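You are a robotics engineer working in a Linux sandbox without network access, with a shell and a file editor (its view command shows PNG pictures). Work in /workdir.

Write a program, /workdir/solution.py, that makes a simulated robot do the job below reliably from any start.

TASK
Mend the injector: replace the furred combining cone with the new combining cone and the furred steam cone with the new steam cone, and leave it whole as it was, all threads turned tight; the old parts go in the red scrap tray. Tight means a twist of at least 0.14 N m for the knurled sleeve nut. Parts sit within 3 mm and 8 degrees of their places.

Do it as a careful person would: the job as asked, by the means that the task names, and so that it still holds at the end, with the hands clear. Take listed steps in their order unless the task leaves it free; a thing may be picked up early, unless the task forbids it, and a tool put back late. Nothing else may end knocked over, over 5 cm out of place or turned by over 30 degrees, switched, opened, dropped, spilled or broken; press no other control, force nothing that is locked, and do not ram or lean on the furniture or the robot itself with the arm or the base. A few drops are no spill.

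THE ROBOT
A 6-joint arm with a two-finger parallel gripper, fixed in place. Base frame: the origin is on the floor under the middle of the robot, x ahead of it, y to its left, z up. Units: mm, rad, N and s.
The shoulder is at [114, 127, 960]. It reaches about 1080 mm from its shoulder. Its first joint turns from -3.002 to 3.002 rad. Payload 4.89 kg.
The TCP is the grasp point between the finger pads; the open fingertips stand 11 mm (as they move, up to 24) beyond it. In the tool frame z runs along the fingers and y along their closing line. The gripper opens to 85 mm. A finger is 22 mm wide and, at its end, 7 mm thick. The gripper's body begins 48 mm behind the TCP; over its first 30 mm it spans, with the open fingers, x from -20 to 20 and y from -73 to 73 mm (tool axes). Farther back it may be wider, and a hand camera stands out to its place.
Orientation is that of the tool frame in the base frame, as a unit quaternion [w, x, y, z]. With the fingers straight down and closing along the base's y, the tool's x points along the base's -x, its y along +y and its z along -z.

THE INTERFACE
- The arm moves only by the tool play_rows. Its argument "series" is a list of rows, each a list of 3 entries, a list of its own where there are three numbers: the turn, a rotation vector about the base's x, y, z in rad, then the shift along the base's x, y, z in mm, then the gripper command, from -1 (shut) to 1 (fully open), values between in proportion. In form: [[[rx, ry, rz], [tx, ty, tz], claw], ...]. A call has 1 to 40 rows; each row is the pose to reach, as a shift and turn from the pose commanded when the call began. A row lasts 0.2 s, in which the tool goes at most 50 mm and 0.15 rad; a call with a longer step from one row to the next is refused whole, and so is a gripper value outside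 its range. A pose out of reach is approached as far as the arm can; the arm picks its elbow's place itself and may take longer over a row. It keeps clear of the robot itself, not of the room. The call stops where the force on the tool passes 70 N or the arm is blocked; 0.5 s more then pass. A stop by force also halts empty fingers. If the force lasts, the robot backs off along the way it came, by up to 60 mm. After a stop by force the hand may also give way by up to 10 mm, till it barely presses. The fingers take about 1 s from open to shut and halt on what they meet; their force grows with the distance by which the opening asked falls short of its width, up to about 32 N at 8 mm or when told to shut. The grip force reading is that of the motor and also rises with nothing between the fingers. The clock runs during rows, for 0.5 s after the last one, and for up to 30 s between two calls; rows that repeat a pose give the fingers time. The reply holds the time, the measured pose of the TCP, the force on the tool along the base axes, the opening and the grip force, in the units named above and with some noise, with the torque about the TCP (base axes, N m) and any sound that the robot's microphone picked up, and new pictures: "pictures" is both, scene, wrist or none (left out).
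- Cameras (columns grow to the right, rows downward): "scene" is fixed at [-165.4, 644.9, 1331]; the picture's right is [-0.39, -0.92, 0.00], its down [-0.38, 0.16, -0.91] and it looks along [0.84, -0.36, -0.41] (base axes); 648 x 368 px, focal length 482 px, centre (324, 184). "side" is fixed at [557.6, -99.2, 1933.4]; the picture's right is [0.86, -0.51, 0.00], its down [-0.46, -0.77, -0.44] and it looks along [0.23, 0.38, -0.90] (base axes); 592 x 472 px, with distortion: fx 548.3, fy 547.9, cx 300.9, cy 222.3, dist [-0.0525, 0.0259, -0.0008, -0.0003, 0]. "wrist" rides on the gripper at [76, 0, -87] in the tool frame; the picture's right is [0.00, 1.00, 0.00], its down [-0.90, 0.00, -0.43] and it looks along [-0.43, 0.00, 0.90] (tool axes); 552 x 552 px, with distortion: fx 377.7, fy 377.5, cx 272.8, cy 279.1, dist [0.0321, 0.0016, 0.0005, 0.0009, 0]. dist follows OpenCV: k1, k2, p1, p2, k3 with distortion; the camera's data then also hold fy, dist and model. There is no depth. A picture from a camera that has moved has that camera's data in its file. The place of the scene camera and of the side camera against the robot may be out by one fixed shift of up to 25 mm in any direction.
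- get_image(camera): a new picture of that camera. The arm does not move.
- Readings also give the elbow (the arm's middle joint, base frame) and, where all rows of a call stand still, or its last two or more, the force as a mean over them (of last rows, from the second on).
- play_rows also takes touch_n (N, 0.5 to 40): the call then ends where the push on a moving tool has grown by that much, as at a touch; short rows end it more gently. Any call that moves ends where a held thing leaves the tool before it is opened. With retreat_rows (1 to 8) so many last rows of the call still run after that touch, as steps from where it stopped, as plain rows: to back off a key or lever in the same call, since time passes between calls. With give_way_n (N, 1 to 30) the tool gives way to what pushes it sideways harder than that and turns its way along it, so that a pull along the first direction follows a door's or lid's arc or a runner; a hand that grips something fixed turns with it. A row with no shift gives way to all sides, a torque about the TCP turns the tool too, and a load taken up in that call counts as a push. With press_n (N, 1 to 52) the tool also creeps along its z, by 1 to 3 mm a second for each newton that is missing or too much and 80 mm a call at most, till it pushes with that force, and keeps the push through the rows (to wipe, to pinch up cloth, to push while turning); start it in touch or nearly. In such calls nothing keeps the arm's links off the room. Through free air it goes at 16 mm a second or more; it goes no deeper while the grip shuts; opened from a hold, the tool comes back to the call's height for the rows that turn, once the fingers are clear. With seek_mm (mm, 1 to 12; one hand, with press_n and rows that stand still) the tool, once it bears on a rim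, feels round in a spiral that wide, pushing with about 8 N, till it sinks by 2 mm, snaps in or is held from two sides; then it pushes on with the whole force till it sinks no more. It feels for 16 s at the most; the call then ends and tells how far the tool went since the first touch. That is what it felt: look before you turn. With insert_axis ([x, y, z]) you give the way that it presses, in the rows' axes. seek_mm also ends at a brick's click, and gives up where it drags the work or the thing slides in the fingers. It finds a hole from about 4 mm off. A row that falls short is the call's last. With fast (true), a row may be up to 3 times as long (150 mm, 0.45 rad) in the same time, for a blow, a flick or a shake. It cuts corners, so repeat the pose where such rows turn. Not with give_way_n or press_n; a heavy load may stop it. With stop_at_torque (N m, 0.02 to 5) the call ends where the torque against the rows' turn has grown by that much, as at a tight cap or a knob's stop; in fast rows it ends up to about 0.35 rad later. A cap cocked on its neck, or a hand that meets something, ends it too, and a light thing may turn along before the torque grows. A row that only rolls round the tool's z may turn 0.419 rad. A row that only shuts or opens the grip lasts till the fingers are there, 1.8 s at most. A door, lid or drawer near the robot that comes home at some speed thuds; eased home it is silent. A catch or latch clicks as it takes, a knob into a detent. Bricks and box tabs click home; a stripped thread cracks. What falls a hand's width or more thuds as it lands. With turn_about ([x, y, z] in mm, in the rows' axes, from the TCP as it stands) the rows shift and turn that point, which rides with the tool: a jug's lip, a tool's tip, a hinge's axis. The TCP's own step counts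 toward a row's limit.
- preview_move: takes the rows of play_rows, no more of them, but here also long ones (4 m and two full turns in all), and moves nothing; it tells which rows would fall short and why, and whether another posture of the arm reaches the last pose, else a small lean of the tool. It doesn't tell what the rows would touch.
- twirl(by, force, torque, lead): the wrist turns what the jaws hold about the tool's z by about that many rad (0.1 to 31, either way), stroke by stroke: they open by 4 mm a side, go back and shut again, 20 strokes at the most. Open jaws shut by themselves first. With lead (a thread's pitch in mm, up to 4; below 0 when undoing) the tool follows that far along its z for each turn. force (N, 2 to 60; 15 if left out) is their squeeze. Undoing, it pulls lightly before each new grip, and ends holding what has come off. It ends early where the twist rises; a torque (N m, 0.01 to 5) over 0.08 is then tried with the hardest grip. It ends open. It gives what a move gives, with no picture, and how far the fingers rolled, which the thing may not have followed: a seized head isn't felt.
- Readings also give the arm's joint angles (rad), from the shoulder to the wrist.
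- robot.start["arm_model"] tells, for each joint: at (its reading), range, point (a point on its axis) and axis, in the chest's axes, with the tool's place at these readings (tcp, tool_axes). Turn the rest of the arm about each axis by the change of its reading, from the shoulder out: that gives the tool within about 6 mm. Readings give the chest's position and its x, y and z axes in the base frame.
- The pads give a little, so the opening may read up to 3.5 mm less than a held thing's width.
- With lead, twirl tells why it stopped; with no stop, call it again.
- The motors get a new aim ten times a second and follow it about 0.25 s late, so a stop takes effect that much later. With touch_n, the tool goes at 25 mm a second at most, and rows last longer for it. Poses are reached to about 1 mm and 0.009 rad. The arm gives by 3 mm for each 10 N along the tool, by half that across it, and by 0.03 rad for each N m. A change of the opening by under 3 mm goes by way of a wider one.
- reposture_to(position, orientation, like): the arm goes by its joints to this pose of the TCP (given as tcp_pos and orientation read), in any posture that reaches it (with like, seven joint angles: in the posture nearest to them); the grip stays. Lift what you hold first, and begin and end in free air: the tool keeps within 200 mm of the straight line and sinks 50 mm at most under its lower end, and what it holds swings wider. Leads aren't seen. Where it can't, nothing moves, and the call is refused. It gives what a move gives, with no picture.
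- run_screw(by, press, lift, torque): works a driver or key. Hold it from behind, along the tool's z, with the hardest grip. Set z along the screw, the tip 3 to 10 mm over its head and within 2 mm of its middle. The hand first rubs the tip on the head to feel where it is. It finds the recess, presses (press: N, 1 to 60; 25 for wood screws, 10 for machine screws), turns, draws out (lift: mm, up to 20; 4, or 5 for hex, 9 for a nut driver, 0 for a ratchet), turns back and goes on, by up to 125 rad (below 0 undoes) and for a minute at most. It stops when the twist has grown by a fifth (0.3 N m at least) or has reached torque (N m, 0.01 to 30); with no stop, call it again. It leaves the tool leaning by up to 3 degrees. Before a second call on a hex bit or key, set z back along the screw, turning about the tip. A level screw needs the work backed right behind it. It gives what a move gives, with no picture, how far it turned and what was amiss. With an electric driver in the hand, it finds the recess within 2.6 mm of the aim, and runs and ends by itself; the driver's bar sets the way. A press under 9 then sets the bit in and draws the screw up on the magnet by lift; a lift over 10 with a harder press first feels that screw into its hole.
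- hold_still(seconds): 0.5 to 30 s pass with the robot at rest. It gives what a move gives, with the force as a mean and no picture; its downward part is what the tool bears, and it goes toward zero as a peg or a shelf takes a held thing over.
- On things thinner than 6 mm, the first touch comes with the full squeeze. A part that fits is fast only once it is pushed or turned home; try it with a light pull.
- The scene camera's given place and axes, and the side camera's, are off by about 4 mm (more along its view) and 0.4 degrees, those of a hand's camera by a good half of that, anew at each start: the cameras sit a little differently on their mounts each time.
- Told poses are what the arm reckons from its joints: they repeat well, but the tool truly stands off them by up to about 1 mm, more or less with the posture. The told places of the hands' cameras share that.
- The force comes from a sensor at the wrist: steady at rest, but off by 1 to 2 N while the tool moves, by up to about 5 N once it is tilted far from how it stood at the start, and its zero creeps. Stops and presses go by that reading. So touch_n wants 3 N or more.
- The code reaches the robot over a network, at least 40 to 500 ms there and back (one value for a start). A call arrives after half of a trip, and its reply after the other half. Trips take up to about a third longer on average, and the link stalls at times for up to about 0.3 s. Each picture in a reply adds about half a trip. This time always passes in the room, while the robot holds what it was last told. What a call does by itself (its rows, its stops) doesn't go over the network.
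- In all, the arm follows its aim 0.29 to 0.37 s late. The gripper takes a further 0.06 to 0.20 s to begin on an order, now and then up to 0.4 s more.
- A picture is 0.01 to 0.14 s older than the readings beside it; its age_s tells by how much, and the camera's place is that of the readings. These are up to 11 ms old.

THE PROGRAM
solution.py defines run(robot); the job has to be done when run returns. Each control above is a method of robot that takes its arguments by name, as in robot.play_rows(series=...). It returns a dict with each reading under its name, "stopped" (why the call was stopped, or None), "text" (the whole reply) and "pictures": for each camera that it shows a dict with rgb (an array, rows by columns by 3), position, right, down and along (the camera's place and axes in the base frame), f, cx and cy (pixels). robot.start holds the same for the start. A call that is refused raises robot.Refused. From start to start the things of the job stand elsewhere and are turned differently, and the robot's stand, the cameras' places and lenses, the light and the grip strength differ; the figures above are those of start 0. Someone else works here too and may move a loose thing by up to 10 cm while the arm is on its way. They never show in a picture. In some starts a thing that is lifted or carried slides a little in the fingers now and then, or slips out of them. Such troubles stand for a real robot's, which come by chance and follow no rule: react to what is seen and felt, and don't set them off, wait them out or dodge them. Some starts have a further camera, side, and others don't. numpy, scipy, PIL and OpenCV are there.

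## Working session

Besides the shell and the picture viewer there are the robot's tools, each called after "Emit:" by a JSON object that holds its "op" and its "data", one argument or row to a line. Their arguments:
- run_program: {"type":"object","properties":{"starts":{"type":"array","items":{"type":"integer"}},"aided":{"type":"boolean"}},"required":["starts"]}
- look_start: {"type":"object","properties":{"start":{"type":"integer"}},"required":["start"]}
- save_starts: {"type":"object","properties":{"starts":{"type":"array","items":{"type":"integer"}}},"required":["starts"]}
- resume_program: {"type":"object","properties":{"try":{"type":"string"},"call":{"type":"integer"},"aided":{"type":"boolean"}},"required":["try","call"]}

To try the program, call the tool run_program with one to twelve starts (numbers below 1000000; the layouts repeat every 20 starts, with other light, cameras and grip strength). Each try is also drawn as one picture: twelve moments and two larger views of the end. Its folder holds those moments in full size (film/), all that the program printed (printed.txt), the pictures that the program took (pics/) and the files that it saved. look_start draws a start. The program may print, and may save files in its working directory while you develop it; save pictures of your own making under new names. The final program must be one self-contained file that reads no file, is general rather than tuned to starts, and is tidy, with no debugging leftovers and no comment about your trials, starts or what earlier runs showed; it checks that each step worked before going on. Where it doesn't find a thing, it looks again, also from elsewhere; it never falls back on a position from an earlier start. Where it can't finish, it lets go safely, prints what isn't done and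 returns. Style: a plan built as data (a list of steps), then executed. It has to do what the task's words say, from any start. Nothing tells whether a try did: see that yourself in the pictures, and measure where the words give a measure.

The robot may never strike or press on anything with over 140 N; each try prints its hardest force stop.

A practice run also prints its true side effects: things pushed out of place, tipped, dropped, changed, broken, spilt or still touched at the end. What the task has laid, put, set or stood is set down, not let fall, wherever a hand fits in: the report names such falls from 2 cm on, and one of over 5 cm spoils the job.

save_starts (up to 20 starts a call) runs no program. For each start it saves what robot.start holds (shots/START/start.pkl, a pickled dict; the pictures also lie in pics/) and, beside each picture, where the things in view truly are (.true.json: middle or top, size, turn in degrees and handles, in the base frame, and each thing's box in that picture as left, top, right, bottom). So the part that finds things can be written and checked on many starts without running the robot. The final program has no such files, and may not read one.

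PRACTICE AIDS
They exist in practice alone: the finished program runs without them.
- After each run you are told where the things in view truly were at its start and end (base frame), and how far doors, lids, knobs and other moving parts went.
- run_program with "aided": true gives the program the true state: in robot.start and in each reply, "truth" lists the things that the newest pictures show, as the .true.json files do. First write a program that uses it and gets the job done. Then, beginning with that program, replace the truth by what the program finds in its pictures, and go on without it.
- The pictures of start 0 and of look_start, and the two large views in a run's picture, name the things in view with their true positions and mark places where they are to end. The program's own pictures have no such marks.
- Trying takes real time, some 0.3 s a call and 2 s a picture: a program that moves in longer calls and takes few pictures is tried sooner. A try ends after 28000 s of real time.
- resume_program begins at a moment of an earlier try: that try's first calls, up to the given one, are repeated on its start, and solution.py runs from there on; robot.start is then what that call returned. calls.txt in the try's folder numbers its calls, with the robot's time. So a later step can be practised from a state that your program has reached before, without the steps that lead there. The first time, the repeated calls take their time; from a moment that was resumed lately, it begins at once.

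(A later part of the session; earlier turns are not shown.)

```bash
cd /workdir && wc -l src/*.py && cat src/1_model.py src/2_*.py
```

```text
  268 src/1_model.py
  366 src/2_vision.py
  122 src/3_bench.py
  159 src/4_arm.py
  151 src/5_planner.py
  369 src/6_job.py
   40 src/7_plan.py
 1475 total
"""Mend the injector: swap both furred cones for the new ones and screw the sleeve nut tight again.

The job is the list PLAN at the end of this file. Everything is found with the wrist camera, which
is calibrated on the injector itself; heights are confirmed by touch. Lengths are in mm, angles in
rad. A part's pose is the middle of its head's face and its axis, from the head towards the tip.
"""
import itertools
from collections import namedtuple
from dataclasses import dataclass
from functools import cached_property, lru_cache

import cv2
import numpy as np
from scipy.optimize import least_squares
from scipy.spatial.transform import Rotation

UP = np.array([0.0, 0.0, 1.0])
Pose = namedtuple("Pose", "at axis")
ToolPose = namedtuple("ToolPose", "tcp axes")


class Mishap(Exception):
    """Something did not go as planned; the step can be tried again after a fresh look."""


# ---------------------------------------------------------------- the things of the job

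@dataclass(frozen=True)
class Shape:
    """A turned part. Profiles and rings are (depth below the head's face, radius)."""
    pieces: tuple       # convex stretches of the profile, the head first
    rings: tuple        # circular edges that show on the head's face
    seat: float         # height of the head's face over the bench when the part is home
    depths: tuple = ()  # how far the fingertips may reach down the upright head, best first
    sag: float = 0.0    # how steeply the axis points down when the part lies on its side

    @property
    def head(self):
        return self.pieces[0][-1][0]

    @property
    def radius(self):
        return self.pieces[0][-1][1]

    @property
    def length(self):
        return self.pieces[-1][-1][0]

    @property
    def jaws(self):
        """The opening at which the fingers pass by the head."""
        return 2 * self.radius + 8


SLEEVE = Shape(pieces=(((0, 11.3), (2.3, 13.5), (42, 13.6)),),
               rings=((0, 11.3), (0, 3.0)), seat=112, depths=(32, 24, 16))
COMBINING = Shape(pieces=(((0, 7.0), (0.5, 7.5), (13, 7.5)), ((13, 5.2), (20, 5.2), (28, 3.3))),
                  rings=((0, 7.0), (0, 5.0), (1.2, 3.9)), seat=92, depths=(11, 9, 7), sag=0.26)
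STEAM = Shape(pieces=(((0, 4.9), (1.2, 6.0), (15, 6.0)), ((15, 3.6), (22, 2.2))),
              rings=((0, 4.9), (0, 3.8), (1.4, 2.4), (1.2, 6.0)), seat=107, depths=(12, 9, 7))
CASTING = Shape(pieces=(((0, 9.0), (3, 11.5), (53, 13.0)),), rings=((0, 9.0), (0, 6.4), (1.2, 5.3)), seat=79)
BRANCHES = Shape(pieces=(((0, 9.0), (84, 9.0)),), rings=(), seat=54)  # they run along the injector's base

Part = namedtuple("Part", "name shape colour")
BODY = Part("injector body", CASTING, "brass")
NUT = Part("sleeve nut", SLEEVE, "brass")
OLD_STEAM = Part("furred steam cone", STEAM, "furred")
OLD_COMBINING = Part("furred combining cone", COMBINING, "furred")
NEW_STEAM = Part("new steam cone", STEAM, "brass")
NEW_COMBINING = Part("new combining cone", COMBINING, "brass")
PARTS = (NUT, OLD_STEAM, OLD_COMBINING, NEW_STEAM, NEW_COMBINING)

Slab = namedtuple("Slab", "name colour length width height")
TRAY = Slab("scrap tray", "red", 150, 110, 28)
BASE = Slab("injector base", "blue", 110, 80, 26)
BOARD = Slab("cone board", "pale", 150, 90, 10)
TRAY_FLOOR = 4
BOARD_SOCKETS = ((0, 10, 21), (45, 11.5, 26))  # (place along the board, radius, height)
COLUMN = (15, 120)                             # radius and height of the injector itself
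LEDGE = 30                                     # height of the rim of the lathe's blue chip tray
TALL = 300                                     # height given to whatever is not recognised

STROKE = 4.4          # how far the hand turns the nut between two grips
THREAD_LEAD = 0.16    # mm that the nut travels for each rad
SCREWING_PUSH = 3     # mm by which the hand aims below the nut that it screws down
MOST_STROKES = 14
SNUG_TORQUE = 0.08    # N m at which quick turning gives way to slow tightening
TIGHT_TORQUE = 0.19   # N m; the job asks for 0.14 at least
LAST_NIP = 0.1        # a further turn that makes up for the hand's springing back at a stop
TOUCH_FORCE = 4       # N
SEATING_FORCE = 8     # N
HOVER = 52            # height over a grip from which the hand comes straight down
FLOOR_GAP = 1.5       # between the fingertips and the surface on which a part lies
MOST_CANT = 0.9       # largest angle between fingers and cone at which it can still be fitted
LEAST_CLARITY = 0.07
LEAST_OVERLAP = 0.7
ATTEMPTS = 8


# ---------------------------------------------------------------- geometry

def unit(vector):
    return vector / np.linalg.norm(vector, axis=-1, keepdims=True)


def level(angle):
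    """Horizontal unit vector(s) with the given heading."""
    return np.stack([np.cos(angle), np.sin(angle), np.zeros_like(angle, dtype=float)], axis=-1)


def heading(vector):
    return np.arctan2(vector[..., 1], vector[..., 0])


def wrap(angle):
    return (angle + np.pi) % (2 * np.pi) - np.pi


def grid(*ranges):
    return np.array(list(itertools.product(*ranges)), dtype=float)


def tool_axes(yaw, lean=0.0):
    """Tool pointing down with its camera facing along yaw; lean swings the fingers that way."""
    yaw, lean = np.broadcast_arrays(np.asarray(yaw, float), np.asarray(lean, float))
    y = level(yaw + np.pi / 2)
    z = level(yaw) * np.sin(lean)[..., None] - UP * np.cos(lean)[..., None]
    return np.stack([np.cross(y, z), y, z], axis=-1)


def spokes(axis, count):
    """Unit vectors all round the axis (or axes), at right angles to it."""
    first = unit(np.cross(axis, [0.31, 0.89, 0.33]))
    second = np.cross(axis, first)
    angles = np.linspace(0, 2 * np.pi, count, endpoint=False)[:, None]
    return first[..., None, :] * np.cos(angles) + second[..., None, :] * np.sin(angles)


def outline(shape, pose):
    """Points on each convex piece of a part."""
    around = spokes(pose.axis, 16)
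    return [np.concatenate([pose.at + depth * pose.axis + radius * around for depth, radius in piece])
            for piece in shape.pieces]


def middle(shape, pose):
    return pose.at + pose.axis * shape.length / 2


def underside(shape, pose):
    return min(pose.at[2] + depth * pose.axis[2] - radius * np.hypot(pose.axis[0], pose.axis[1])
               for piece in shape.pieces for depth, radius in piece)


def resting(shape, centre, axis, floor):
    """Pose of a part that rests on a level surface with its middle over a given spot."""
    at = np.array([centre[0], centre[1], 0.0]) - axis * shape.length / 2
    return Pose(at + UP * (floor - underside(shape, Pose(at, axis))), axis)


def lying_axis(angle, sag):
    return level(angle) * np.cos(sag) - UP * np.sin(sag)


def is_on_end(pose):
    return abs(pose.axis[2]) > 0.8


def is_upright(pose):
    return pose.axis[2] < -0.8


def climb(score, start, steps, halvings):
    """Pattern search for the best of score, which rates a batch of parameter rows."""
    best, steps = np.array(start, float), np.array(steps, float)
    moves = np.vstack([np.eye(len(best))[steps > 0], -np.eye(len(best))[steps > 0]])
    top = score(best[None])[0]
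    for _ in range(halvings):
        for _ in range(8):
            trials = best + moves * steps
            scores = score(trials)
            if scores.max() <= top:
                break
            best, top = trials[scores.argmax()], scores.max()
        steps /= 2
    return best, top


# ---------------------------------------------------------------- the hand

PAD_HALF_WIDTH = 11
PAD_LENGTH = 38
FINGER_THICKNESS = 7.5


def fingertip(opening):
    """How far the fingertips stand beyond the TCP; they swing on links as the hand shuts."""
    return np.sqrt(57.2 ** 2 - (opening / 2 - 5.5) ** 2) - 32.7


def kept_above(tools, floor, opening):
    """The poses, raised where a fingertip's corner would come too near a floor."""
    reaches = tools.axes[..., 2, :] * (PAD_HALF_WIDTH, opening / 2 + FINGER_THICKNESS, fingertip(opening))
    lowest = tools.tcp[..., 2] - np.abs(reaches).sum(axis=-1)
    return shifted(tools, UP * np.maximum(floor + FLOOR_GAP - lowest, 0)[..., None])


def hand_boxes(opening):
    """Boxes (lower corner, upper corner) in the tool frame that hold the fingers and their links."""
    half, tip = opening / 2, fingertip(opening)
    one_side = [((-11, half, tip - 7), (11, half + FINGER_THICKNESS, tip)),
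                ((-11, half, tip - PAD_LENGTH), (11, half + 13, tip - 7)),
                ((-20, half, tip - 54), (20, half + 32, tip - PAD_LENGTH)),
                ((-22, 0, -100), (22, 76, min(tip - 54, -40)))]
    return one_side + [((low[0], -high[1], low[2]), (high[0], -low[1], high[2])) for low, high in one_side]


@lru_cache(maxsize=None)
def hand_points(*openings):
    """Points on the outside of the hand at these openings, dense on the fingers and padded farther back."""
    camera, plug = ((38, -24, -122), (105, 24, -76)), ((-61, -24, -124), (-33, 24, -74))
    pads = [box for opening in openings for box in hand_boxes(opening) if box[1][2] > -10]
    links = [box for box in hand_boxes(max(openings)) if box not in pads]
    points = [43 * spokes(UP, 14) - UP * back for back in (95, 130, 170, 210, 250, 290)]
    for boxes, spacing, faces in ((pads, 4, 2), (links + [camera, plug], 20, 1)):
        for low, high in boxes:
            lattice = grid(*[np.linspace(a, b, int(np.ceil((b - a) / spacing)) + 1) for a, b in zip(low, high)])
            points.append(lattice[(np.isclose(lattice, low) | np.isclose(lattice, high)).sum(axis=1) >= faces])
    return np.concatenate(points).astype(np.float32)


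Hold = namedtuple("Hold", "at cant")  # a part in the hand: its face in the tool frame, its axis' angle to the fingers


def held_axis(cant):
    return np.stack([np.sin(cant), np.zeros_like(cant, dtype=float), np.cos(cant)], axis=-1)


def held_pose(tool, hold):
    return Pose(tool.tcp + tool.axes @ hold.at, tool.axes @ held_axis(hold.cant))


def hold_of(tool, pose):
    at, axis = (pose.at - tool.tcp) @ tool.axes, pose.axis @ tool.axes
    return Hold(at * (1, 0, 1), np.arctan2(axis[0], axis[2]))


def axes_round(axis, closing, cant):
    """Tool axes with the fingers closing along one direction and canted to a part's axis."""
    across, cant = np.cross(closing, axis), np.asarray(cant)[..., None]
    z = axis * np.cos(cant) - across * np.sin(cant)
    return np.stack([np.cross(closing, z), np.broadcast_to(closing, z.shape), z], axis=-1)


def carrying(hold, pose, closing):
    """The tool pose(s) that bring a held part to a pose."""
    axes = axes_round(pose.axis, closing, hold.cant)
    return ToolPose(pose.at - axes @ hold.at, axes)


def shifted(tool, shift):
    return ToolPose(tool.tcp + shift, tool.axes)


def entry(batch, index):
    return type(batch)(*(field[index] for field in batch))


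# ---------------------------------------------------------------- pictures

class Optics:
    """What is learnt about the wrist camera: its colour cast and the error (shift, turn) of its mount."""

    def __init__(self, picture):
        log = np.log(cv2.blur(picture["rgb"], (5, 5)).reshape(-1, 3) + 6.0)
        chroma = log - log[:, 1:2]
        grey = np.abs(chroma).max(axis=1) < 0.2
        self.cast = np.median(chroma[grey & (log[:, 1] > np.percentile(log[grey, 1], 40))], axis=0)
        self.mount = np.zeros(6)


class View:
    """One undistorted, colour-balanced wrist picture."""

    def __init__(self, picture, tool, opening, optics):
        self.tool, self.opening, self.optics = tool, opening, optics
        self.lens = np.array([[picture["f"], 0, picture["cx"]],
                              [0, picture.get("fy", picture["f"]), picture["cy"]], [0, 0, 1]])
        self.told_position = np.array(picture["position"], float)
        self.told_axes = np.column_stack([picture["right"], picture["down"], picture["along"]])
        rgb = cv2.undistort(picture["rgb"], self.lens, np.array(picture.get("dist", [0] * 5), float))
        self.log = np.log(cv2.GaussianBlur(rgb.astype(np.float32), (0, 0), 0.6) + 6) - optics.cast.astype(np.float32)
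        smooth = cv2.GaussianBlur(self.log, (0, 0), 0.6)
        self.bright = smooth[..., 1]
        self.yellowness = smooth[..., 1] - smooth[..., 2]
        self.redness = smooth[..., 0] - smooth[..., 1]
        self.place_camera()

    def place_camera(self):
        self.position = self.told_position + self.told_axes @ self.optics.mount[:3]
        self.axes = self.told_axes @ Rotation.from_rotvec(self.optics.mount[3:]).as_matrix()

    def pixels(self, points):
        seen = (points - self.position) @ (self.axes @ self.lens.T)
        return seen[..., :2] / np.maximum(seen[..., 2:], 1.0)

    def mm_per_pixel(self, point):
        return max((point - self.position) @ self.axes[:, 2], 1.0) / self.lens[0, 0]

    def sample(self, image, points):
        flat = self.pixels(points).astype(np.float32).reshape(-1, 2)
        rows = np.resize(flat, (len(flat) // 1024 + 1, 1024, 2))
        values = cv2.remap(image, rows, None, cv2.INTER_LINEAR)
        return values.reshape(-1, *image.shape[2:])[:len(flat)].reshape(points.shape[:-1] + image.shape[2:])

    def flatten(self, image, area, height):
        """The image laid out on a level plane, on the cells of an Area."""
        cells = np.column_stack([[area.step, 0, 0], [0, area.step, 0],
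                                 np.append(area.corner, height) - self.position])
        seen = self.lens @ self.axes.T @ cells
        return cv2.warpPerspective(image.astype(np.float32), seen, (area.size, area.size),
                                   flags=cv2.INTER_LINEAR | cv2.WARP_INVERSE_MAP)

    def shows(self, point):
        return self.sample(self.free, point[None])[0] > 0.5

    def share(self, colour, points):
        """How much of the colour there is on those of the points that show."""
        shown = self.sample(self.free, points)
        return (self.sample(getattr(self, colour).astype(np.float32), points) * shown).sum() / (shown.sum() + 1e-6)

    @cached_property
    def free(self):
        """1 where the picture shows the room, 0 on its border and where the hand hides it."""
        mask = np.zeros(self.bright.shape, np.uint8)
        mask[8:-8, 8:-8] = 1
        for low, high in hand_boxes(self.opening):
            corners = grid(*zip(np.array(low) - 2.5, np.array(high) + 2.5))
            pixels = self.pixels(self.tool.tcp + corners @ self.tool.axes.T)
            cv2.fillConvexPoly(mask, cv2.convexHull(np.clip(pixels, -3000, 3000).astype(np.int32)), 0)
        return mask.astype(np.float32)

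    def uncovered(self, things):
        """Like free, but also 0 on these things, given as (shape, pose)."""
        mask = self.free.copy()
        for shape, pose in things:
            pixels = np.clip(self.pixels(np.concatenate(outline(shape, pose))), -3000, 3000)
            hull = cv2.convexHull(pixels.astype(np.int32))
            cv2.polylines(cv2.fillConvexPoly(mask, hull, 0), [hull], True, 0, 5)
        return mask

    @cached_property
    def wood(self):
        warmth = self.yellowness + self.redness
        return (warmth > 0.075) & (self.yellowness > -0.04) & (self.redness > 0.04) & (self.redness < 0.4)

    @cached_property
    def red(self):
        return (self.redness > 0.4) & (self.yellowness < 0.22)

    @cached_property
    def blue(self):
        return (self.yellowness < -0.22) & (self.redness < -0.18)

    @cached_property
    def pale(self):
        wood = self.wood & (self.yellowness < 0.4) & (self.free > 0)
        if wood.sum() < 500:
            return wood
        return wood & (self.bright > np.percentile(self.bright[wood], 30) + 0.55)

    @cached_property
    def brass(self):
        """0 to 1: how much yellower than the wood round it a pixel is, or whether it glints."""
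        plain = (self.wood & (self.yellowness < 0.36)).astype(np.float32)
        share = cv2.blur(plain, (61, 61)) + 0.02
        background = (cv2.blur(self.yellowness * plain, (61, 61)) + 0.02 * 0.18) / share
        yellow = np.clip((self.yellowness - background - 0.08) / 0.26, 0, 1) * (self.redness < 0.7)
        glint = (self.bright > 5.45) & (self.redness < 0.04) & (self.yellowness > 0.08)
        return cv2.morphologyEx(np.maximum(yellow, glint).astype(np.float32), cv2.MORPH_CLOSE, disc(2))

    @cached_property
    def furred(self):
        """0 to 1: how well a pixel matches the grey-green of scale."""
        grey = np.clip((0.03 - self.redness) / 0.06, 0, 1) * (self.redness > -0.3)
        return (grey * np.clip((self.yellowness + 0.2) / 0.1, 0, 1)).astype(np.float32)


class Area:
    """A square of cells on the bench; arrays over it are indexed [y, x]."""

    def __init__(self, centre, reach, step):
        self.step, self.size = step, int(2 * reach / step)
        self.corner = np.array(centre[:2], float) - reach

    def cells(self, points):
        return (np.asarray(points)[..., :2] - self.corner) / self.step

    def places(self, cells):
        return self.corner + np.asarray(cells) * self.step

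    def look_up(self, values, points, *leading):
        cells = np.clip(np.rint(self.cells(points)), 0, self.size - 1).astype(int)
        return values[(*leading, cells[..., 1], cells[..., 0])]


def blobs(mask, least_area):
    contours, _ = cv2.findContours(mask.astype(np.uint8), cv2.RETR_EXTERNAL, cv2.CHAIN_APPROX_SIMPLE)
    return [contour for contour in contours if cv2.contourArea(contour) >= least_area]


def disc(radius):
    return cv2.getStructuringElement(cv2.MORPH_ELLIPSE, (2 * radius + 1, 2 * radius + 1))


# ---------------------------------------------------------------- finding slabs

class Placed(namedtuple("Placed", "centre yaw")):
    """Where a slab stands: the middle of its foot and the heading of its long side."""

    def points(self, places):
        """Points of its foot, given by their places along and across it."""
        return self.centre + places @ level(self.yaw + np.array([0, np.pi / 2]))

    def rim(self, length, width):
        square = grid(*[np.linspace(-0.5, 0.5, 13)] * 2)
        return self.points(square[np.abs(square).max(axis=1) == 0.5] * (length, width))


def footprints(views, slab, area, bench):
    """Per cell: how many views show the slab's colour both at its foot and top, and how many could."""
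    votes = np.zeros((2, area.size, area.size), np.float32)
    for view in views:
        solid = np.zeros(view.bright.shape, np.uint8)
        mask = cv2.morphologyEx(getattr(view, slab.colour).astype(np.uint8), cv2.MORPH_OPEN, disc(1))
        for contour in blobs(mask, 150):
            slab_sized = cv2.minEnclosingCircle(contour)[1] < 0.8 * slab.length * view.lens[0, 0] / (view.position[2] - bench)
            cv2.drawContours(solid, [cv2.convexHull(contour) if slab_sized else contour], -1, 1, cv2.FILLED)
        for count, image in zip(votes, (solid * view.free, view.free)):
            count += np.minimum(*[view.flatten(image, area, bench + rise) for rise in (0, slab.height)])
    return votes


def find_slab(views, slab, area, bench):
    """Where a rectangle of the slab's colour and size stands, or None."""
    shown, seen = footprints(views, slab, area, bench)
    least = min(len(views), 2) - 0.5
    mask = ((shown > 0.6 * seen) & (shown > least)).astype(np.uint8)
    mask = cv2.morphologyEx(mask, cv2.MORPH_CLOSE, disc(int(6 / area.step)))
    found = []
    for contour in blobs(mask, 0.35 * slab.length * slab.width / area.step ** 2):
        cell, sides, degrees = cv2.minAreaRect(contour)
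        placed = Placed(np.append(area.places(cell), bench), np.radians(degrees + 90 * (sides[1] > sides[0])))
        if area.look_up(seen > least, placed.rim(slab.length + 30, slab.width + 30)).mean() > 0.6:
            found.append((np.abs((np.sort(sides) + 1) * area.step - (slab.width, slab.length)).sum(), placed))
    misfit, placed = min(found, key=lambda fit: fit[0], default=(np.inf, None))
    return placed if misfit < 30 else None


def find_bench_height(views, area, heights):
    """The height at which two views agree best on a tray-sized red patch, or None."""
    def agreement(height):
        if find_slab(views, TRAY, area, height) is None:
            return 0.0
        shown, seen = footprints(views, TRAY, area, height)
        return (shown > 1.5).sum() / ((shown > 0.5) & (seen > 1.5)).sum()

    agreements = [agreement(height) for height in heights]
    return heights[int(np.argmax(agreements))] if max(agreements) > 0.6 else None


# ---------------------------------------------------------------- finding parts

def ring_strength(view, faces, rings):
    """Mean strength (0 to 1) of the picture's edges on the rings of an upright part, for a batch of places."""
    around, gap = spokes(UP, 32), 0.9 * view.mm_per_pixel(faces.mean(axis=0))
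    strengths = []
    for depth, radius in rings:
        centres = faces[:, None] - depth * UP
        inner, outer = (view.sample(view.log, centres + (radius + side) * around) for side in (-gap, gap))
        step = np.linalg.norm(inner - outer, axis=-1)
        strengths.append((step / (step + 0.3)).mean(axis=-1))
    return np.mean(strengths, axis=0)


def spot_rings(view, shape, guess, reach):
    """Middle of an upright part's face, sought at the height of guess, and how clear it stands out."""
    def strength(shifts):
        return ring_strength(view, guess + np.pad(shifts, ((0, 0), (0, 1))), shape.rings)

    step = 1.2 * view.mm_per_pixel(guess)
    line = np.arange(-reach, reach + step, step)
    shifts = grid(line, line)
    strengths = strength(shifts)
    shift, top = climb(strength, shifts[strengths.argmax()], (step / 2, step / 2), 4)
    return guess + np.append(shift, 0), top - np.median(strengths)


def triangulate(views, spots, height, doubt):
    """The point where the sight lines to the spots meet, near a height; and their worst miss."""
    rows, values = [UP[None] * 0.3 / doubt], [[height * 0.3 / doubt]]
    for view, spot in zip(views, spots):
        sight = unit(spot - view.position)
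        rows.append(np.eye(3) - np.outer(sight, sight))
        values.append(rows[-1] @ spot)
    point = np.linalg.lstsq(np.vstack(rows), np.concatenate(values), rcond=None)[0]
    return point, max(np.linalg.norm(row @ point - value) for row, value in zip(rows[1:], values[1:]))


def solve_mount(views, pixels, point, height_doubt):
    """Correct the camera's mount so that one point explains the pixels; gives the point and misfit."""
    mount = views[0].optics.mount

    def residuals(values):
        mount[:] = values[3:]
        errors = []
        for view, pixel in zip(views, pixels):
            view.place_camera()
            errors.append((view.pixels(values[:3]) - pixel) * view.mm_per_pixel(point) / 0.15)
        return np.concatenate(errors + [values[3:6] / 3, values[6:] / 0.005, [(values[2] - point[2]) / height_doubt]])

    best = least_squares(residuals, np.concatenate([point, mount]), x_scale=[1] * 6 + [0.005] * 3).x
    return best[:3], 0.15 * np.abs(residuals(best)[:2 * len(views)]).max()


class Silhouettes:
    """Compares a part's outline with the patches of its colour round one place in several views."""
    SIZE = 112

    def __init__(self, views, part, centre, others):
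        self.shape, self.patches = part.shape, []
        for view in views:
            if not view.shows(centre):
                continue
            zoom = view.mm_per_pixel(centre) * self.SIZE / (2.4 * part.shape.length)
            offset = self.SIZE / 2 - zoom * view.pixels(centre)
            warp = np.column_stack([zoom * np.eye(2), offset])
            trust = view.uncovered(others) * np.where(view.wood, 1, 0.35 + 0.65 * getattr(view, part.colour))
            colour, weight = (cv2.warpAffine(image.astype(np.float32), warp, (self.SIZE, self.SIZE))
                              for image in (getattr(view, part.colour), trust))
            self.patches.append((view, zoom, offset, colour, weight, (2 * colour - 1) * weight))

    def masks(self, pose):
        pieces = outline(self.shape, pose)
        for view, zoom, offset, *_ in self.patches:
            mask = np.zeros((self.SIZE, self.SIZE), np.uint8)
            for piece in pieces:
                pixels = (16 * (view.pixels(piece) * zoom + offset)).astype(np.int32)
                cv2.fillConvexPoly(mask, cv2.convexHull(pixels), 1, shift=4)
            yield mask

    def pose(self, placing):
        """The pose for a placing: where the part's middle is, what it rests on, its heading and its sag."""
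        x, y, floor, angle, sag = placing
        return resting(self.shape, (x, y), lying_axis(angle, sag), floor)

    def gains(self, placings):
        return np.array([sum(float((mask * patch[-1]).sum()) for mask, patch in zip(self.masks(self.pose(placing)), self.patches))
                         for placing in placings])

    def improve(self, placings, steps, halvings):
        return np.array([climb(self.gains, placing, steps, halvings)[0] for placing in placings])

    def overlap(self, pose):
        """Share of the outline and of the colour round it that coincide, in the better views."""
        shares = []
        for mask, (*_, colour, weight, _) in zip(self.masks(pose), self.patches):
            near = cv2.dilate(mask, disc(12))
            shares.append((mask * colour * weight).sum() / (np.maximum(mask, near * colour) * weight + 1e-6).sum())
        return float(np.mean(sorted(shares)[len(shares) // 3:]))


def fit_part(views, part, centre, floors, others):
    """Best pose of a part near centre, standing on either end, lying or else leaning; and its overlap."""
    shape, silhouettes = part.shape, Silhouettes(views, part, centre, others)
    if len(silhouettes.patches) < min(len(views), 2):
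        return None, 0.0
    fits = []
    for sag, floor in itertools.product({np.pi / 2, -np.pi / 2, 0.0, shape.sag}, floors):
        placings = silhouettes.improve([(*centre[:2], floor, 0, sag)], (4, 4, 0, 0, 0), 1)
        turning = 0.2 * (abs(sag) < 1)
        if turning:
            both_ways = placings + np.arange(0, 2 * np.pi, np.pi / 8).reshape(2, -1, 1) * (0, 0, 0, 1, 0)
            placings = both_ways[:, sum(map(silhouettes.gains, both_ways)).argmax()]
        fits += list(silhouettes.improve(placings, (2, 2, 0, turning, 0), 4))
    at_rest = fits[silhouettes.gains(fits).argmax()]
    leaning = silhouettes.improve([at_rest], (2, 2, 2, 0.2, 0.2), 4)[0]
    doubts = (0.0, 0.07 if leaning[2] > min(floors) - 2 else 1.0)
    poses = map(silhouettes.pose, (at_rest, leaning))
    return max(((pose, silhouettes.overlap(pose) - doubt) for pose, doubt in zip(poses, doubts)), key=lambda fit: fit[1])


def knurling(view, pose):
    """How ribbed the sleeve nut looks where the pose has its knurled band."""
    across = unit(np.cross(pose.axis, view.position - pose.at))
    angles = np.linspace(-0.8, 0.8, 44)[:, None]
    arc = SLEEVE.radius * (np.cross(across, pose.axis) * np.cos(angles) + across * np.sin(angles))
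    band = pose.at + np.arange(8, 19)[:, None, None] * pose.axis + arc
    return np.abs(np.diff(view.sample(view.bright, band).mean(axis=0), 2)).mean()


def right_way_round(views, pose):
    """The sleeve nut's outline is alike both ways round; its knurl or its flat face tells which holds."""
    ways = (pose, Pose(pose.at + SLEEVE.length * pose.axis, -pose.axis))
    if not is_on_end(pose):
        return max(ways, key=lambda way: sum(knurling(view, way) for view in views))
    upright, upended = sorted(ways, key=lambda way: way.axis[2])
    face = upright.at + np.arange(5, 10)[:, None, None] * spokes(UP, 24)
    return upright if np.median([view.sample(view.bright, face).std() for view in views]) < 0.18 else upended


def colour_spots(views, colour, bench, others):
    """Points at which several views agree on a small patch of the colour, the clearest first."""
    sights = []
    for index, view in enumerate(views):
        mask = (getattr(view, colour) * view.uncovered(others) > 0.5).astype(np.uint8)
        mask = cv2.morphologyEx(mask, cv2.MORPH_CLOSE, disc(2))
        for pixel, radius in map(cv2.minEnclosingCircle, blobs(cv2.morphologyEx(mask, cv2.MORPH_OPEN, disc(1)), 20)):
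            if radius < 36:
                sights.append((index, view.position, unit(view.axes @ np.linalg.solve(view.lens, (*pixel, 1)))))
    if not sights:
        return []
    owners, eyes, rays = map(np.array, zip(*sights))
    heights = bench + np.arange(6, 150, 4)[:, None]
    points = (eyes + rays * ((heights - eyes[:, 2]) / rays[:, 2])[..., None]).reshape(-1, 3)
    agreement = np.clip(1 - np.linalg.norm(np.cross(points[:, None] - eyes, rays), axis=-1) / 9, 0, 1)
    spots = []
    while True:
        support = sum(agreement[:, owners == index].max(axis=1) for index in set(owners))
        if support.max() < 1.4:
            return spots
        spots.append(points[support.argmax()])
        agreement[:, agreement[support.argmax()] > 0] = 0
```

```bash
cd /workdir && cat src/3_*.py src/4_*.py
```

```text
# ---------------------------------------------------------------- the map of the bench

Post = namedtuple("Post", "top radius")  # an upright cylinder; top is the middle of its upper end


class Bench:
    """What stands where, from a survey: level prisms for large things and posts for small ones."""
    HEIGHT_WEIGHT = 3  # heights are known better than outlines, so a gap above a thing counts more

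    def __init__(self, views, centre, height, earlier=None):
        self.views, self.height, self.area = views, height, Area(centre, 480, 1.5)
        self.slabs = {slab: find_slab(views, slab, self.area, height) or earlier and earlier.slabs[slab]
                      for slab in (TRAY, BASE, BOARD)}
        for slab in (TRAY, BASE):
            if self.slabs[slab] is None:
                raise Mishap(f"the {slab.name} is not in view")
        foot, along = self.slabs[BASE].centre, level(self.slabs[BASE].yaw)
        self.fixtures = [(part.shape, Pose(foot + UP * part.shape.seat, -UP)) for part in (BODY, NEW_COMBINING, NEW_STEAM)]
        self.fixtures.append((BRANCHES, Pose(foot + UP * BRANCHES.seat - along * BRANCHES.length / 2, along)))
        self.map_prisms()
        self.sockets = self.find_sockets()
        self.loose = [Post(spot + UP * 18, 10) for colour in ("brass", "furred") for spot in self.spots(colour, self.fixtures)]

    def spots(self, colour, others):
        """Where small things of this colour lie about, apart from those already known."""
        return [spot for spot in colour_spots(self.views, colour, self.height, others)
                if self.area.look_up(self.searchable, spot) and spot[2] < self.floors(spot).max() + 48]

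    def rectangle(self, slab, length, width):
        mask = np.zeros((self.area.size,) * 2, np.uint8)
        if self.slabs[slab] is not None:
            corners = self.slabs[slab].rim(length, width)
            cv2.fillConvexPoly(mask, cv2.convexHull((16 * self.area.cells(corners)).astype(np.int32)), 1, shift=4)
        return mask > 0

    def distance_to(self, mask):
        return np.minimum(cv2.distanceTransform((~mask).astype(np.uint8), cv2.DIST_L2, 5), 1000) * self.area.step

    def large_patches(self, mask, radius):
        """Those patches of the mask that are somewhere as wide as a disc of this radius."""
        mask = cv2.morphologyEx(mask.astype(np.uint8), cv2.MORPH_OPEN, disc(2))
        _, labels = cv2.connectedComponents(mask)
        return np.isin(labels, np.unique(labels[self.distance_to(mask == 0) > radius]))

    def depth_behind_edge(self, wood):
        """Per cell: how far it lies behind the bench's straight front edge."""
        places = self.area.places(np.moveaxis(np.indices(wood.shape)[::-1], 0, -1))
        normals = level(heading(self.slabs[BASE].centre) + np.arange(-0.9, 0.9, 0.015))[:, :2]
        edges, inner = np.percentile(places[wood][::17] @ normals.T, (0.5, 8), axis=0)
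        best = np.argmin(inner - edges)
        return places @ normals[best] - edges[best]

    def map_prisms(self):
        seen, wood, bluish = sum(np.array([view.flatten(view.free * mask, self.area, self.height)
                                           for mask in (1, view.wood, view.yellowness < -0.15)]) for view in self.views)
        plain = self.large_patches((wood > 0.6 * seen) & (seen > 0.9), 20)
        self.depth = depth = self.depth_behind_edge(plain)
        tray, base, board = (self.rectangle(slab, slab.length, slab.width) for slab in (TRAY, BASE, BOARD))
        inside = self.rectangle(TRAY, TRAY.length - 14, TRAY.width - 14)
        pipes = self.rectangle(BASE, BRANCHES.length, 2 * BRANCHES.radius + 4)
        off_slabs = self.distance_to(tray | base | board) > 12
        strange = self.large_patches((wood < 0.7) & (depth > 5) & off_slabs, 15)
        _, regions = cv2.connectedComponents((~strange).astype(np.uint8))
        beyond = regions != self.area.look_up(regions, self.slabs[BASE].centre)
        ledge = (self.distance_to(~beyond) < 40) & (self.distance_to(self.large_patches(bluish > np.maximum(0.7 * seen, 1.5), 12)) < 15)
        prisms = ((TRAY_FLOOR, tray), (TRAY.height, tray & ~inside), (BASE.height, base),
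                  (BRANCHES.seat + BRANCHES.radius, pipes), (BOARD.height, board), (LEDGE, beyond), (TALL, beyond & ~ledge))
        self.rises = np.array([rise for rise, _ in prisms], np.float32)
        self.distances = np.stack([self.distance_to(mask) - self.distance_to(~mask) for _, mask in prisms], axis=-1)
        self.spare = np.minimum(self.distance_to(~plain), np.minimum(depth, self.distances.min(axis=-1)))
        self.searchable = (depth > -5) & ~beyond & ~pipes

    def find_sockets(self):
        """The board's sockets; of its two ways round, the one that puts them on dark holes."""
        board = self.slabs[BOARD]
        if board is None:
            return []
        ways = [[Post(board.centre + way * along * level(board.yaw) + UP * rise, radius)
                 for along, radius, rise in BOARD_SOCKETS] for way in (1, -1)]
        views = [view for view in self.views if all(view.shows(posts[-1].top) for posts in ways)]
        return min(ways, key=lambda posts: sum(view.sample(view.bright, posts[-1].top + 2 * spokes(UP, 8)).mean()
                                               for view in views))

    def floors(self, spot):
        """Heights of the level surfaces on which something at this spot may rest."""
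        gaps = self.area.look_up(self.distances, spot)
        rises = [rise for rise, gap in zip(self.rises, gaps) if gap < 8 and rise < TRAY.height]
        return self.height + np.array(rises + ([0] if gaps[:-2].min() > -8 else []), float)

    def in_tray(self, point):
        return self.area.look_up(self.distances, point)[0] < 0

    def bare_radius(self, places):
        """How far the bench is bare round each place."""
        return np.min([self.area.look_up(self.spare, places)]
                      + [np.hypot(*(places - post.top)[:, :2].T) - post.radius for post in self.loose], axis=0)

    def forget_loose(self, point, radius):
        self.loose = [post for post in self.loose if np.hypot(*(post.top - point)[:2]) > radius]

    def clearance(self, points, target=None):
        """Distance of each point from all that stands here, bar the posts at the target."""
        rise = self.HEIGHT_WEIGHT * (points[..., 2] - self.height)
        over = rise[..., None] - self.HEIGHT_WEIGHT * self.rises
        least = np.minimum(rise, np.maximum(self.area.look_up(self.distances, points), over).min(axis=-1))
        column = Post(self.slabs[BASE].centre + UP * COLUMN[1], COLUMN[0])
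        for top, radius in self.sockets + self.loose + [column]:
            if target is None or np.hypot(*(top - target)[:2]) > radius - 3:
                beside = np.hypot(points[..., 0] - top[0], points[..., 1] - top[1]) - radius
                least = np.minimum(least, np.maximum(beside, self.HEIGHT_WEIGHT * (points[..., 2] - top[2])))
        return least

    def sight_room(self, eyes, target):
        """How closely the line of sight from each eye to a target passes by other things."""
        lines = target + unit(eyes - target)[..., None, :] * np.arange(6, 150, 6)[:, None]
        return self.clearance(lines, target).min(axis=-1)

    def tray_spots(self):
        """Points on the tray's floor, well inside its walls; the empty ones, if there are any."""
        spots = self.slabs[TRAY].points(grid((-28, 28, 0), (0, -15, 15))) + UP * TRAY_FLOOR
        return [spot for spot in spots if self.clearance(spot + UP * 10) > 18] or spots

# ---------------------------------------------------------------- the arm

Posture = namedtuple("Posture", "slack turn roll joints")
Load = namedtuple("Load", "part hold")


class Reach:
    """The arm's kinematics in closed form, with its sizes taken from the robot's own model."""
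    NEAREST = 270  # with the forearm's end any nearer, the elbow swings back into the robot's body

    def __init__(self, start):
        model = start["arm_model"]
        points, axes = np.array(model["point"]), np.array(model["axis"])
        base, shoulder, _, elbow, forearm, wrist, flange = points
        self.origin = np.array(start["chest position"]) + base @ np.array(start["chest axes"])
        self.length = sum(np.linalg.norm(np.cross(link, axes[1])) for link in (elbow - shoulder, forearm - elbow))
        self.offset = (wrist - base) @ axes[1]
        self.link = abs((flange - wrist) @ axes[5])
        self.hand = (np.array(model["tcp"]) - wrist) @ axes[6]
        self.roll_limit = model["range"][6][1]

    def posture(self, tool):
        """Reach to spare, first and last joint angle, and the places of the three wrist joints."""
        x, z = tool.axes[..., 0], tool.axes[..., 2]
        wrist = tool.tcp - self.hand * z - self.origin
        radius = np.maximum(np.hypot(wrist[..., 0], wrist[..., 1]), self.offset)
        turn = heading(wrist) - np.arcsin(self.offset / radius)
        side = level(turn + np.pi / 2)
        inward = unit(np.cross(side, z))
        forearm = wrist + self.link * inward - self.offset * side
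        roll = np.arctan2((np.cross(inward, x) * z).sum(axis=-1), (inward * x).sum(axis=-1))
        joints = self.origin + np.stack([wrist, wrist + self.link * inward, forearm], axis=-2)
        slack = np.minimum(self.length - np.linalg.norm(forearm, axis=-1),
                           np.linalg.norm(forearm[..., :2], axis=-1) - self.NEAREST)
        return Posture(slack, turn, roll, joints)

    def above(self, tool, rise):
        """The pose raised by rise, or by as much as the arm can reach."""
        while rise > 0 and self.posture(shifted(tool, UP * rise)).slack < 3:
            rise -= 2
        return shifted(tool, UP * rise)

    def blendable(self, tool):
        """A pose as place, tilt and yaw; the yaw is wound so that the wrist stays in its range."""
        swing = np.cross(-UP, tool.axes[:, 2])
        tilt = swing / np.sinc(np.arccos(np.clip(-tool.axes[2, 2], -1, 1)) / np.pi)
        yaw = heading(Rotation.from_rotvec(-tilt).apply(tool.axes[:, 1])) - np.pi / 2
        posture = self.posture(tool)
        wound = posture.turn - posture.roll
        return np.array([*tool.tcp, *tilt[:2], wound + wrap(yaw - wound)])


def path_through(corners):
    """Tool poses, one row of motion apart, through blendable poses; it lingers at each corner."""
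    states = []
    for start, end in zip(corners, corners[1:]):
        change = end - start
        rows = int(np.ceil(max(np.linalg.norm(change[:3]) / 36, (np.hypot(*change[3:5]) + abs(change[5])) / 0.135)))
        if rows:
            states += list(np.linspace(start, end, rows + 1)[1:]) + [end]
    states = np.array(states or corners[-1:])
    tilts = Rotation.from_rotvec(np.pad(states[:, 3:5], ((0, 0), (0, 1)))).as_matrix()
    return ToolPose(states[:, :3], tilts @ tool_axes(states[:, 5]))


class Arm:
    """The robot's controls, the newest readings and what the hand holds."""
    STILL = (np.zeros(3), np.zeros(3))
    GIVE = 0.3  # mm for each N along the tool

    def __init__(self, robot):
        self.robot, self.reading = robot, robot.start
        self.claw, self.load = 1.0, None
        self.eye = (np.array(robot.start["pictures"]["wrist"]["position"]) - self.tool.tcp) @ self.tool.axes
        self.aim = self.tool.tcp  # where the TCP was last told to be; friction and loads keep it a little off that

    @property
    def tool(self):
        w, x, y, z = self.reading["orientation"]
        return ToolPose(np.array(self.reading["tcp_pos"], float), Rotation.from_quat([x, y, z, w]).as_matrix())

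    @property
    def opening(self):
        return self.reading["gripper_width"]

    def command(self, control, **arguments):
        """Make one call; gives why it stopped early, or None."""
        try:
            self.reading = getattr(self.robot, control)(**arguments)
        except self.robot.Refused as refusal:
            raise Mishap(f"a move was refused ({refusal})") from refusal
        return self.reading["stopped"]

    def play(self, rows, **options):
        series = [[np.asarray(turn).tolist(), np.asarray(shift).tolist(), self.claw] for turn, shift in rows]
        stopped = self.command("play_rows", series=series, **options)
        self.aim = self.tool.tcp if stopped else self.aim + series[-1][1]
        if self.load and stopped:
            self.command("hold_still", seconds=0.6)
        if self.load and not self.spans(self.load.part, 4):
            part = self.load.part
            self.set_opening(part.shape.jaws)
            raise Mishap(f"the {part.name} slipped out of the fingers")
        return stopped

    def spans(self, part, tolerance):
        return abs(self.opening - 2 * part.shape.radius) < tolerance

    def follow(self, path):
        while len(path.tcp):
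            start = self.tool
            turns = Rotation.from_matrix(path.axes[:40] @ start.axes.T).as_rotvec()
            count = np.append(np.linalg.norm(turns, axis=1) > 2.8, True).argmax()
            if stopped := self.play(zip(turns[:count], path.tcp[:count] - start.tcp)):
                raise Mishap(f"a move was stopped ({stopped})")
            if np.linalg.norm(self.tool.tcp - path.tcp[count - 1]) > 8:
                raise Mishap("the arm fell short of its goal")
            path = entry(path, slice(count, None))

    def slide_to(self, goal, step, **options):
        """Line up with the goal, then go straight up or down to it; gives why it stopped, or None."""
        start = self.tool
        turn, shift = Rotation.from_matrix(goal.axes @ start.axes.T).as_rotvec(), goal.tcp - start.tcp
        count = int(np.clip(np.ceil(abs(shift[2]) / step), 1, 38))
        return self.play([(turn, shift * (1, 1, share)) for share in np.linspace(0, 1, count + 1)], **options)

    def feel_to(self, goal, step):
        """Go down to the goal unless something is touched; tells whether it was."""
        return self.slide_to(goal, step, touch_n=TOUCH_FORCE) is not None

    def press(self, force, **options):
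        self.play([self.STILL] * 6, press_n=force, insert_axis=[0, 0, -1], **options)
        self.aim = np.append(self.aim[:2], self.tool.tcp[2] - force * self.GIVE)

    def set_opening(self, opening):
        self.load, claw = None, float(np.clip(opening / 42.5 - 1, -1, 1))
        if claw != self.claw:
            self.claw = claw
            self.play([self.STILL])

    def roll(self, start, angle, rise, rows, **options):
        """Aim at a start, then turn the hand about the upright while it rises; gives why it stopped, or None."""
        return self.play([(UP * angle * share, start + UP * rise * share - self.aim)
                          for share in np.linspace(0, 1, rows)], **options)

    def gives_to_pull(self):
        """Pull lightly upwards; the hand stays up only if what it holds comes along."""
        before = self.tool.tcp[2]
        self.play([(np.zeros(3), UP * rise) for rise in (1.2, 2.4, 3.6)])
        if self.tool.tcp[2] > before + 2:
            return True
        self.play([(np.zeros(3), -UP * 3.6)])
        return False

    def picture(self):
        self.play([self.STILL], pictures="wrist")
        return self.reading["pictures"]["wrist"]
```

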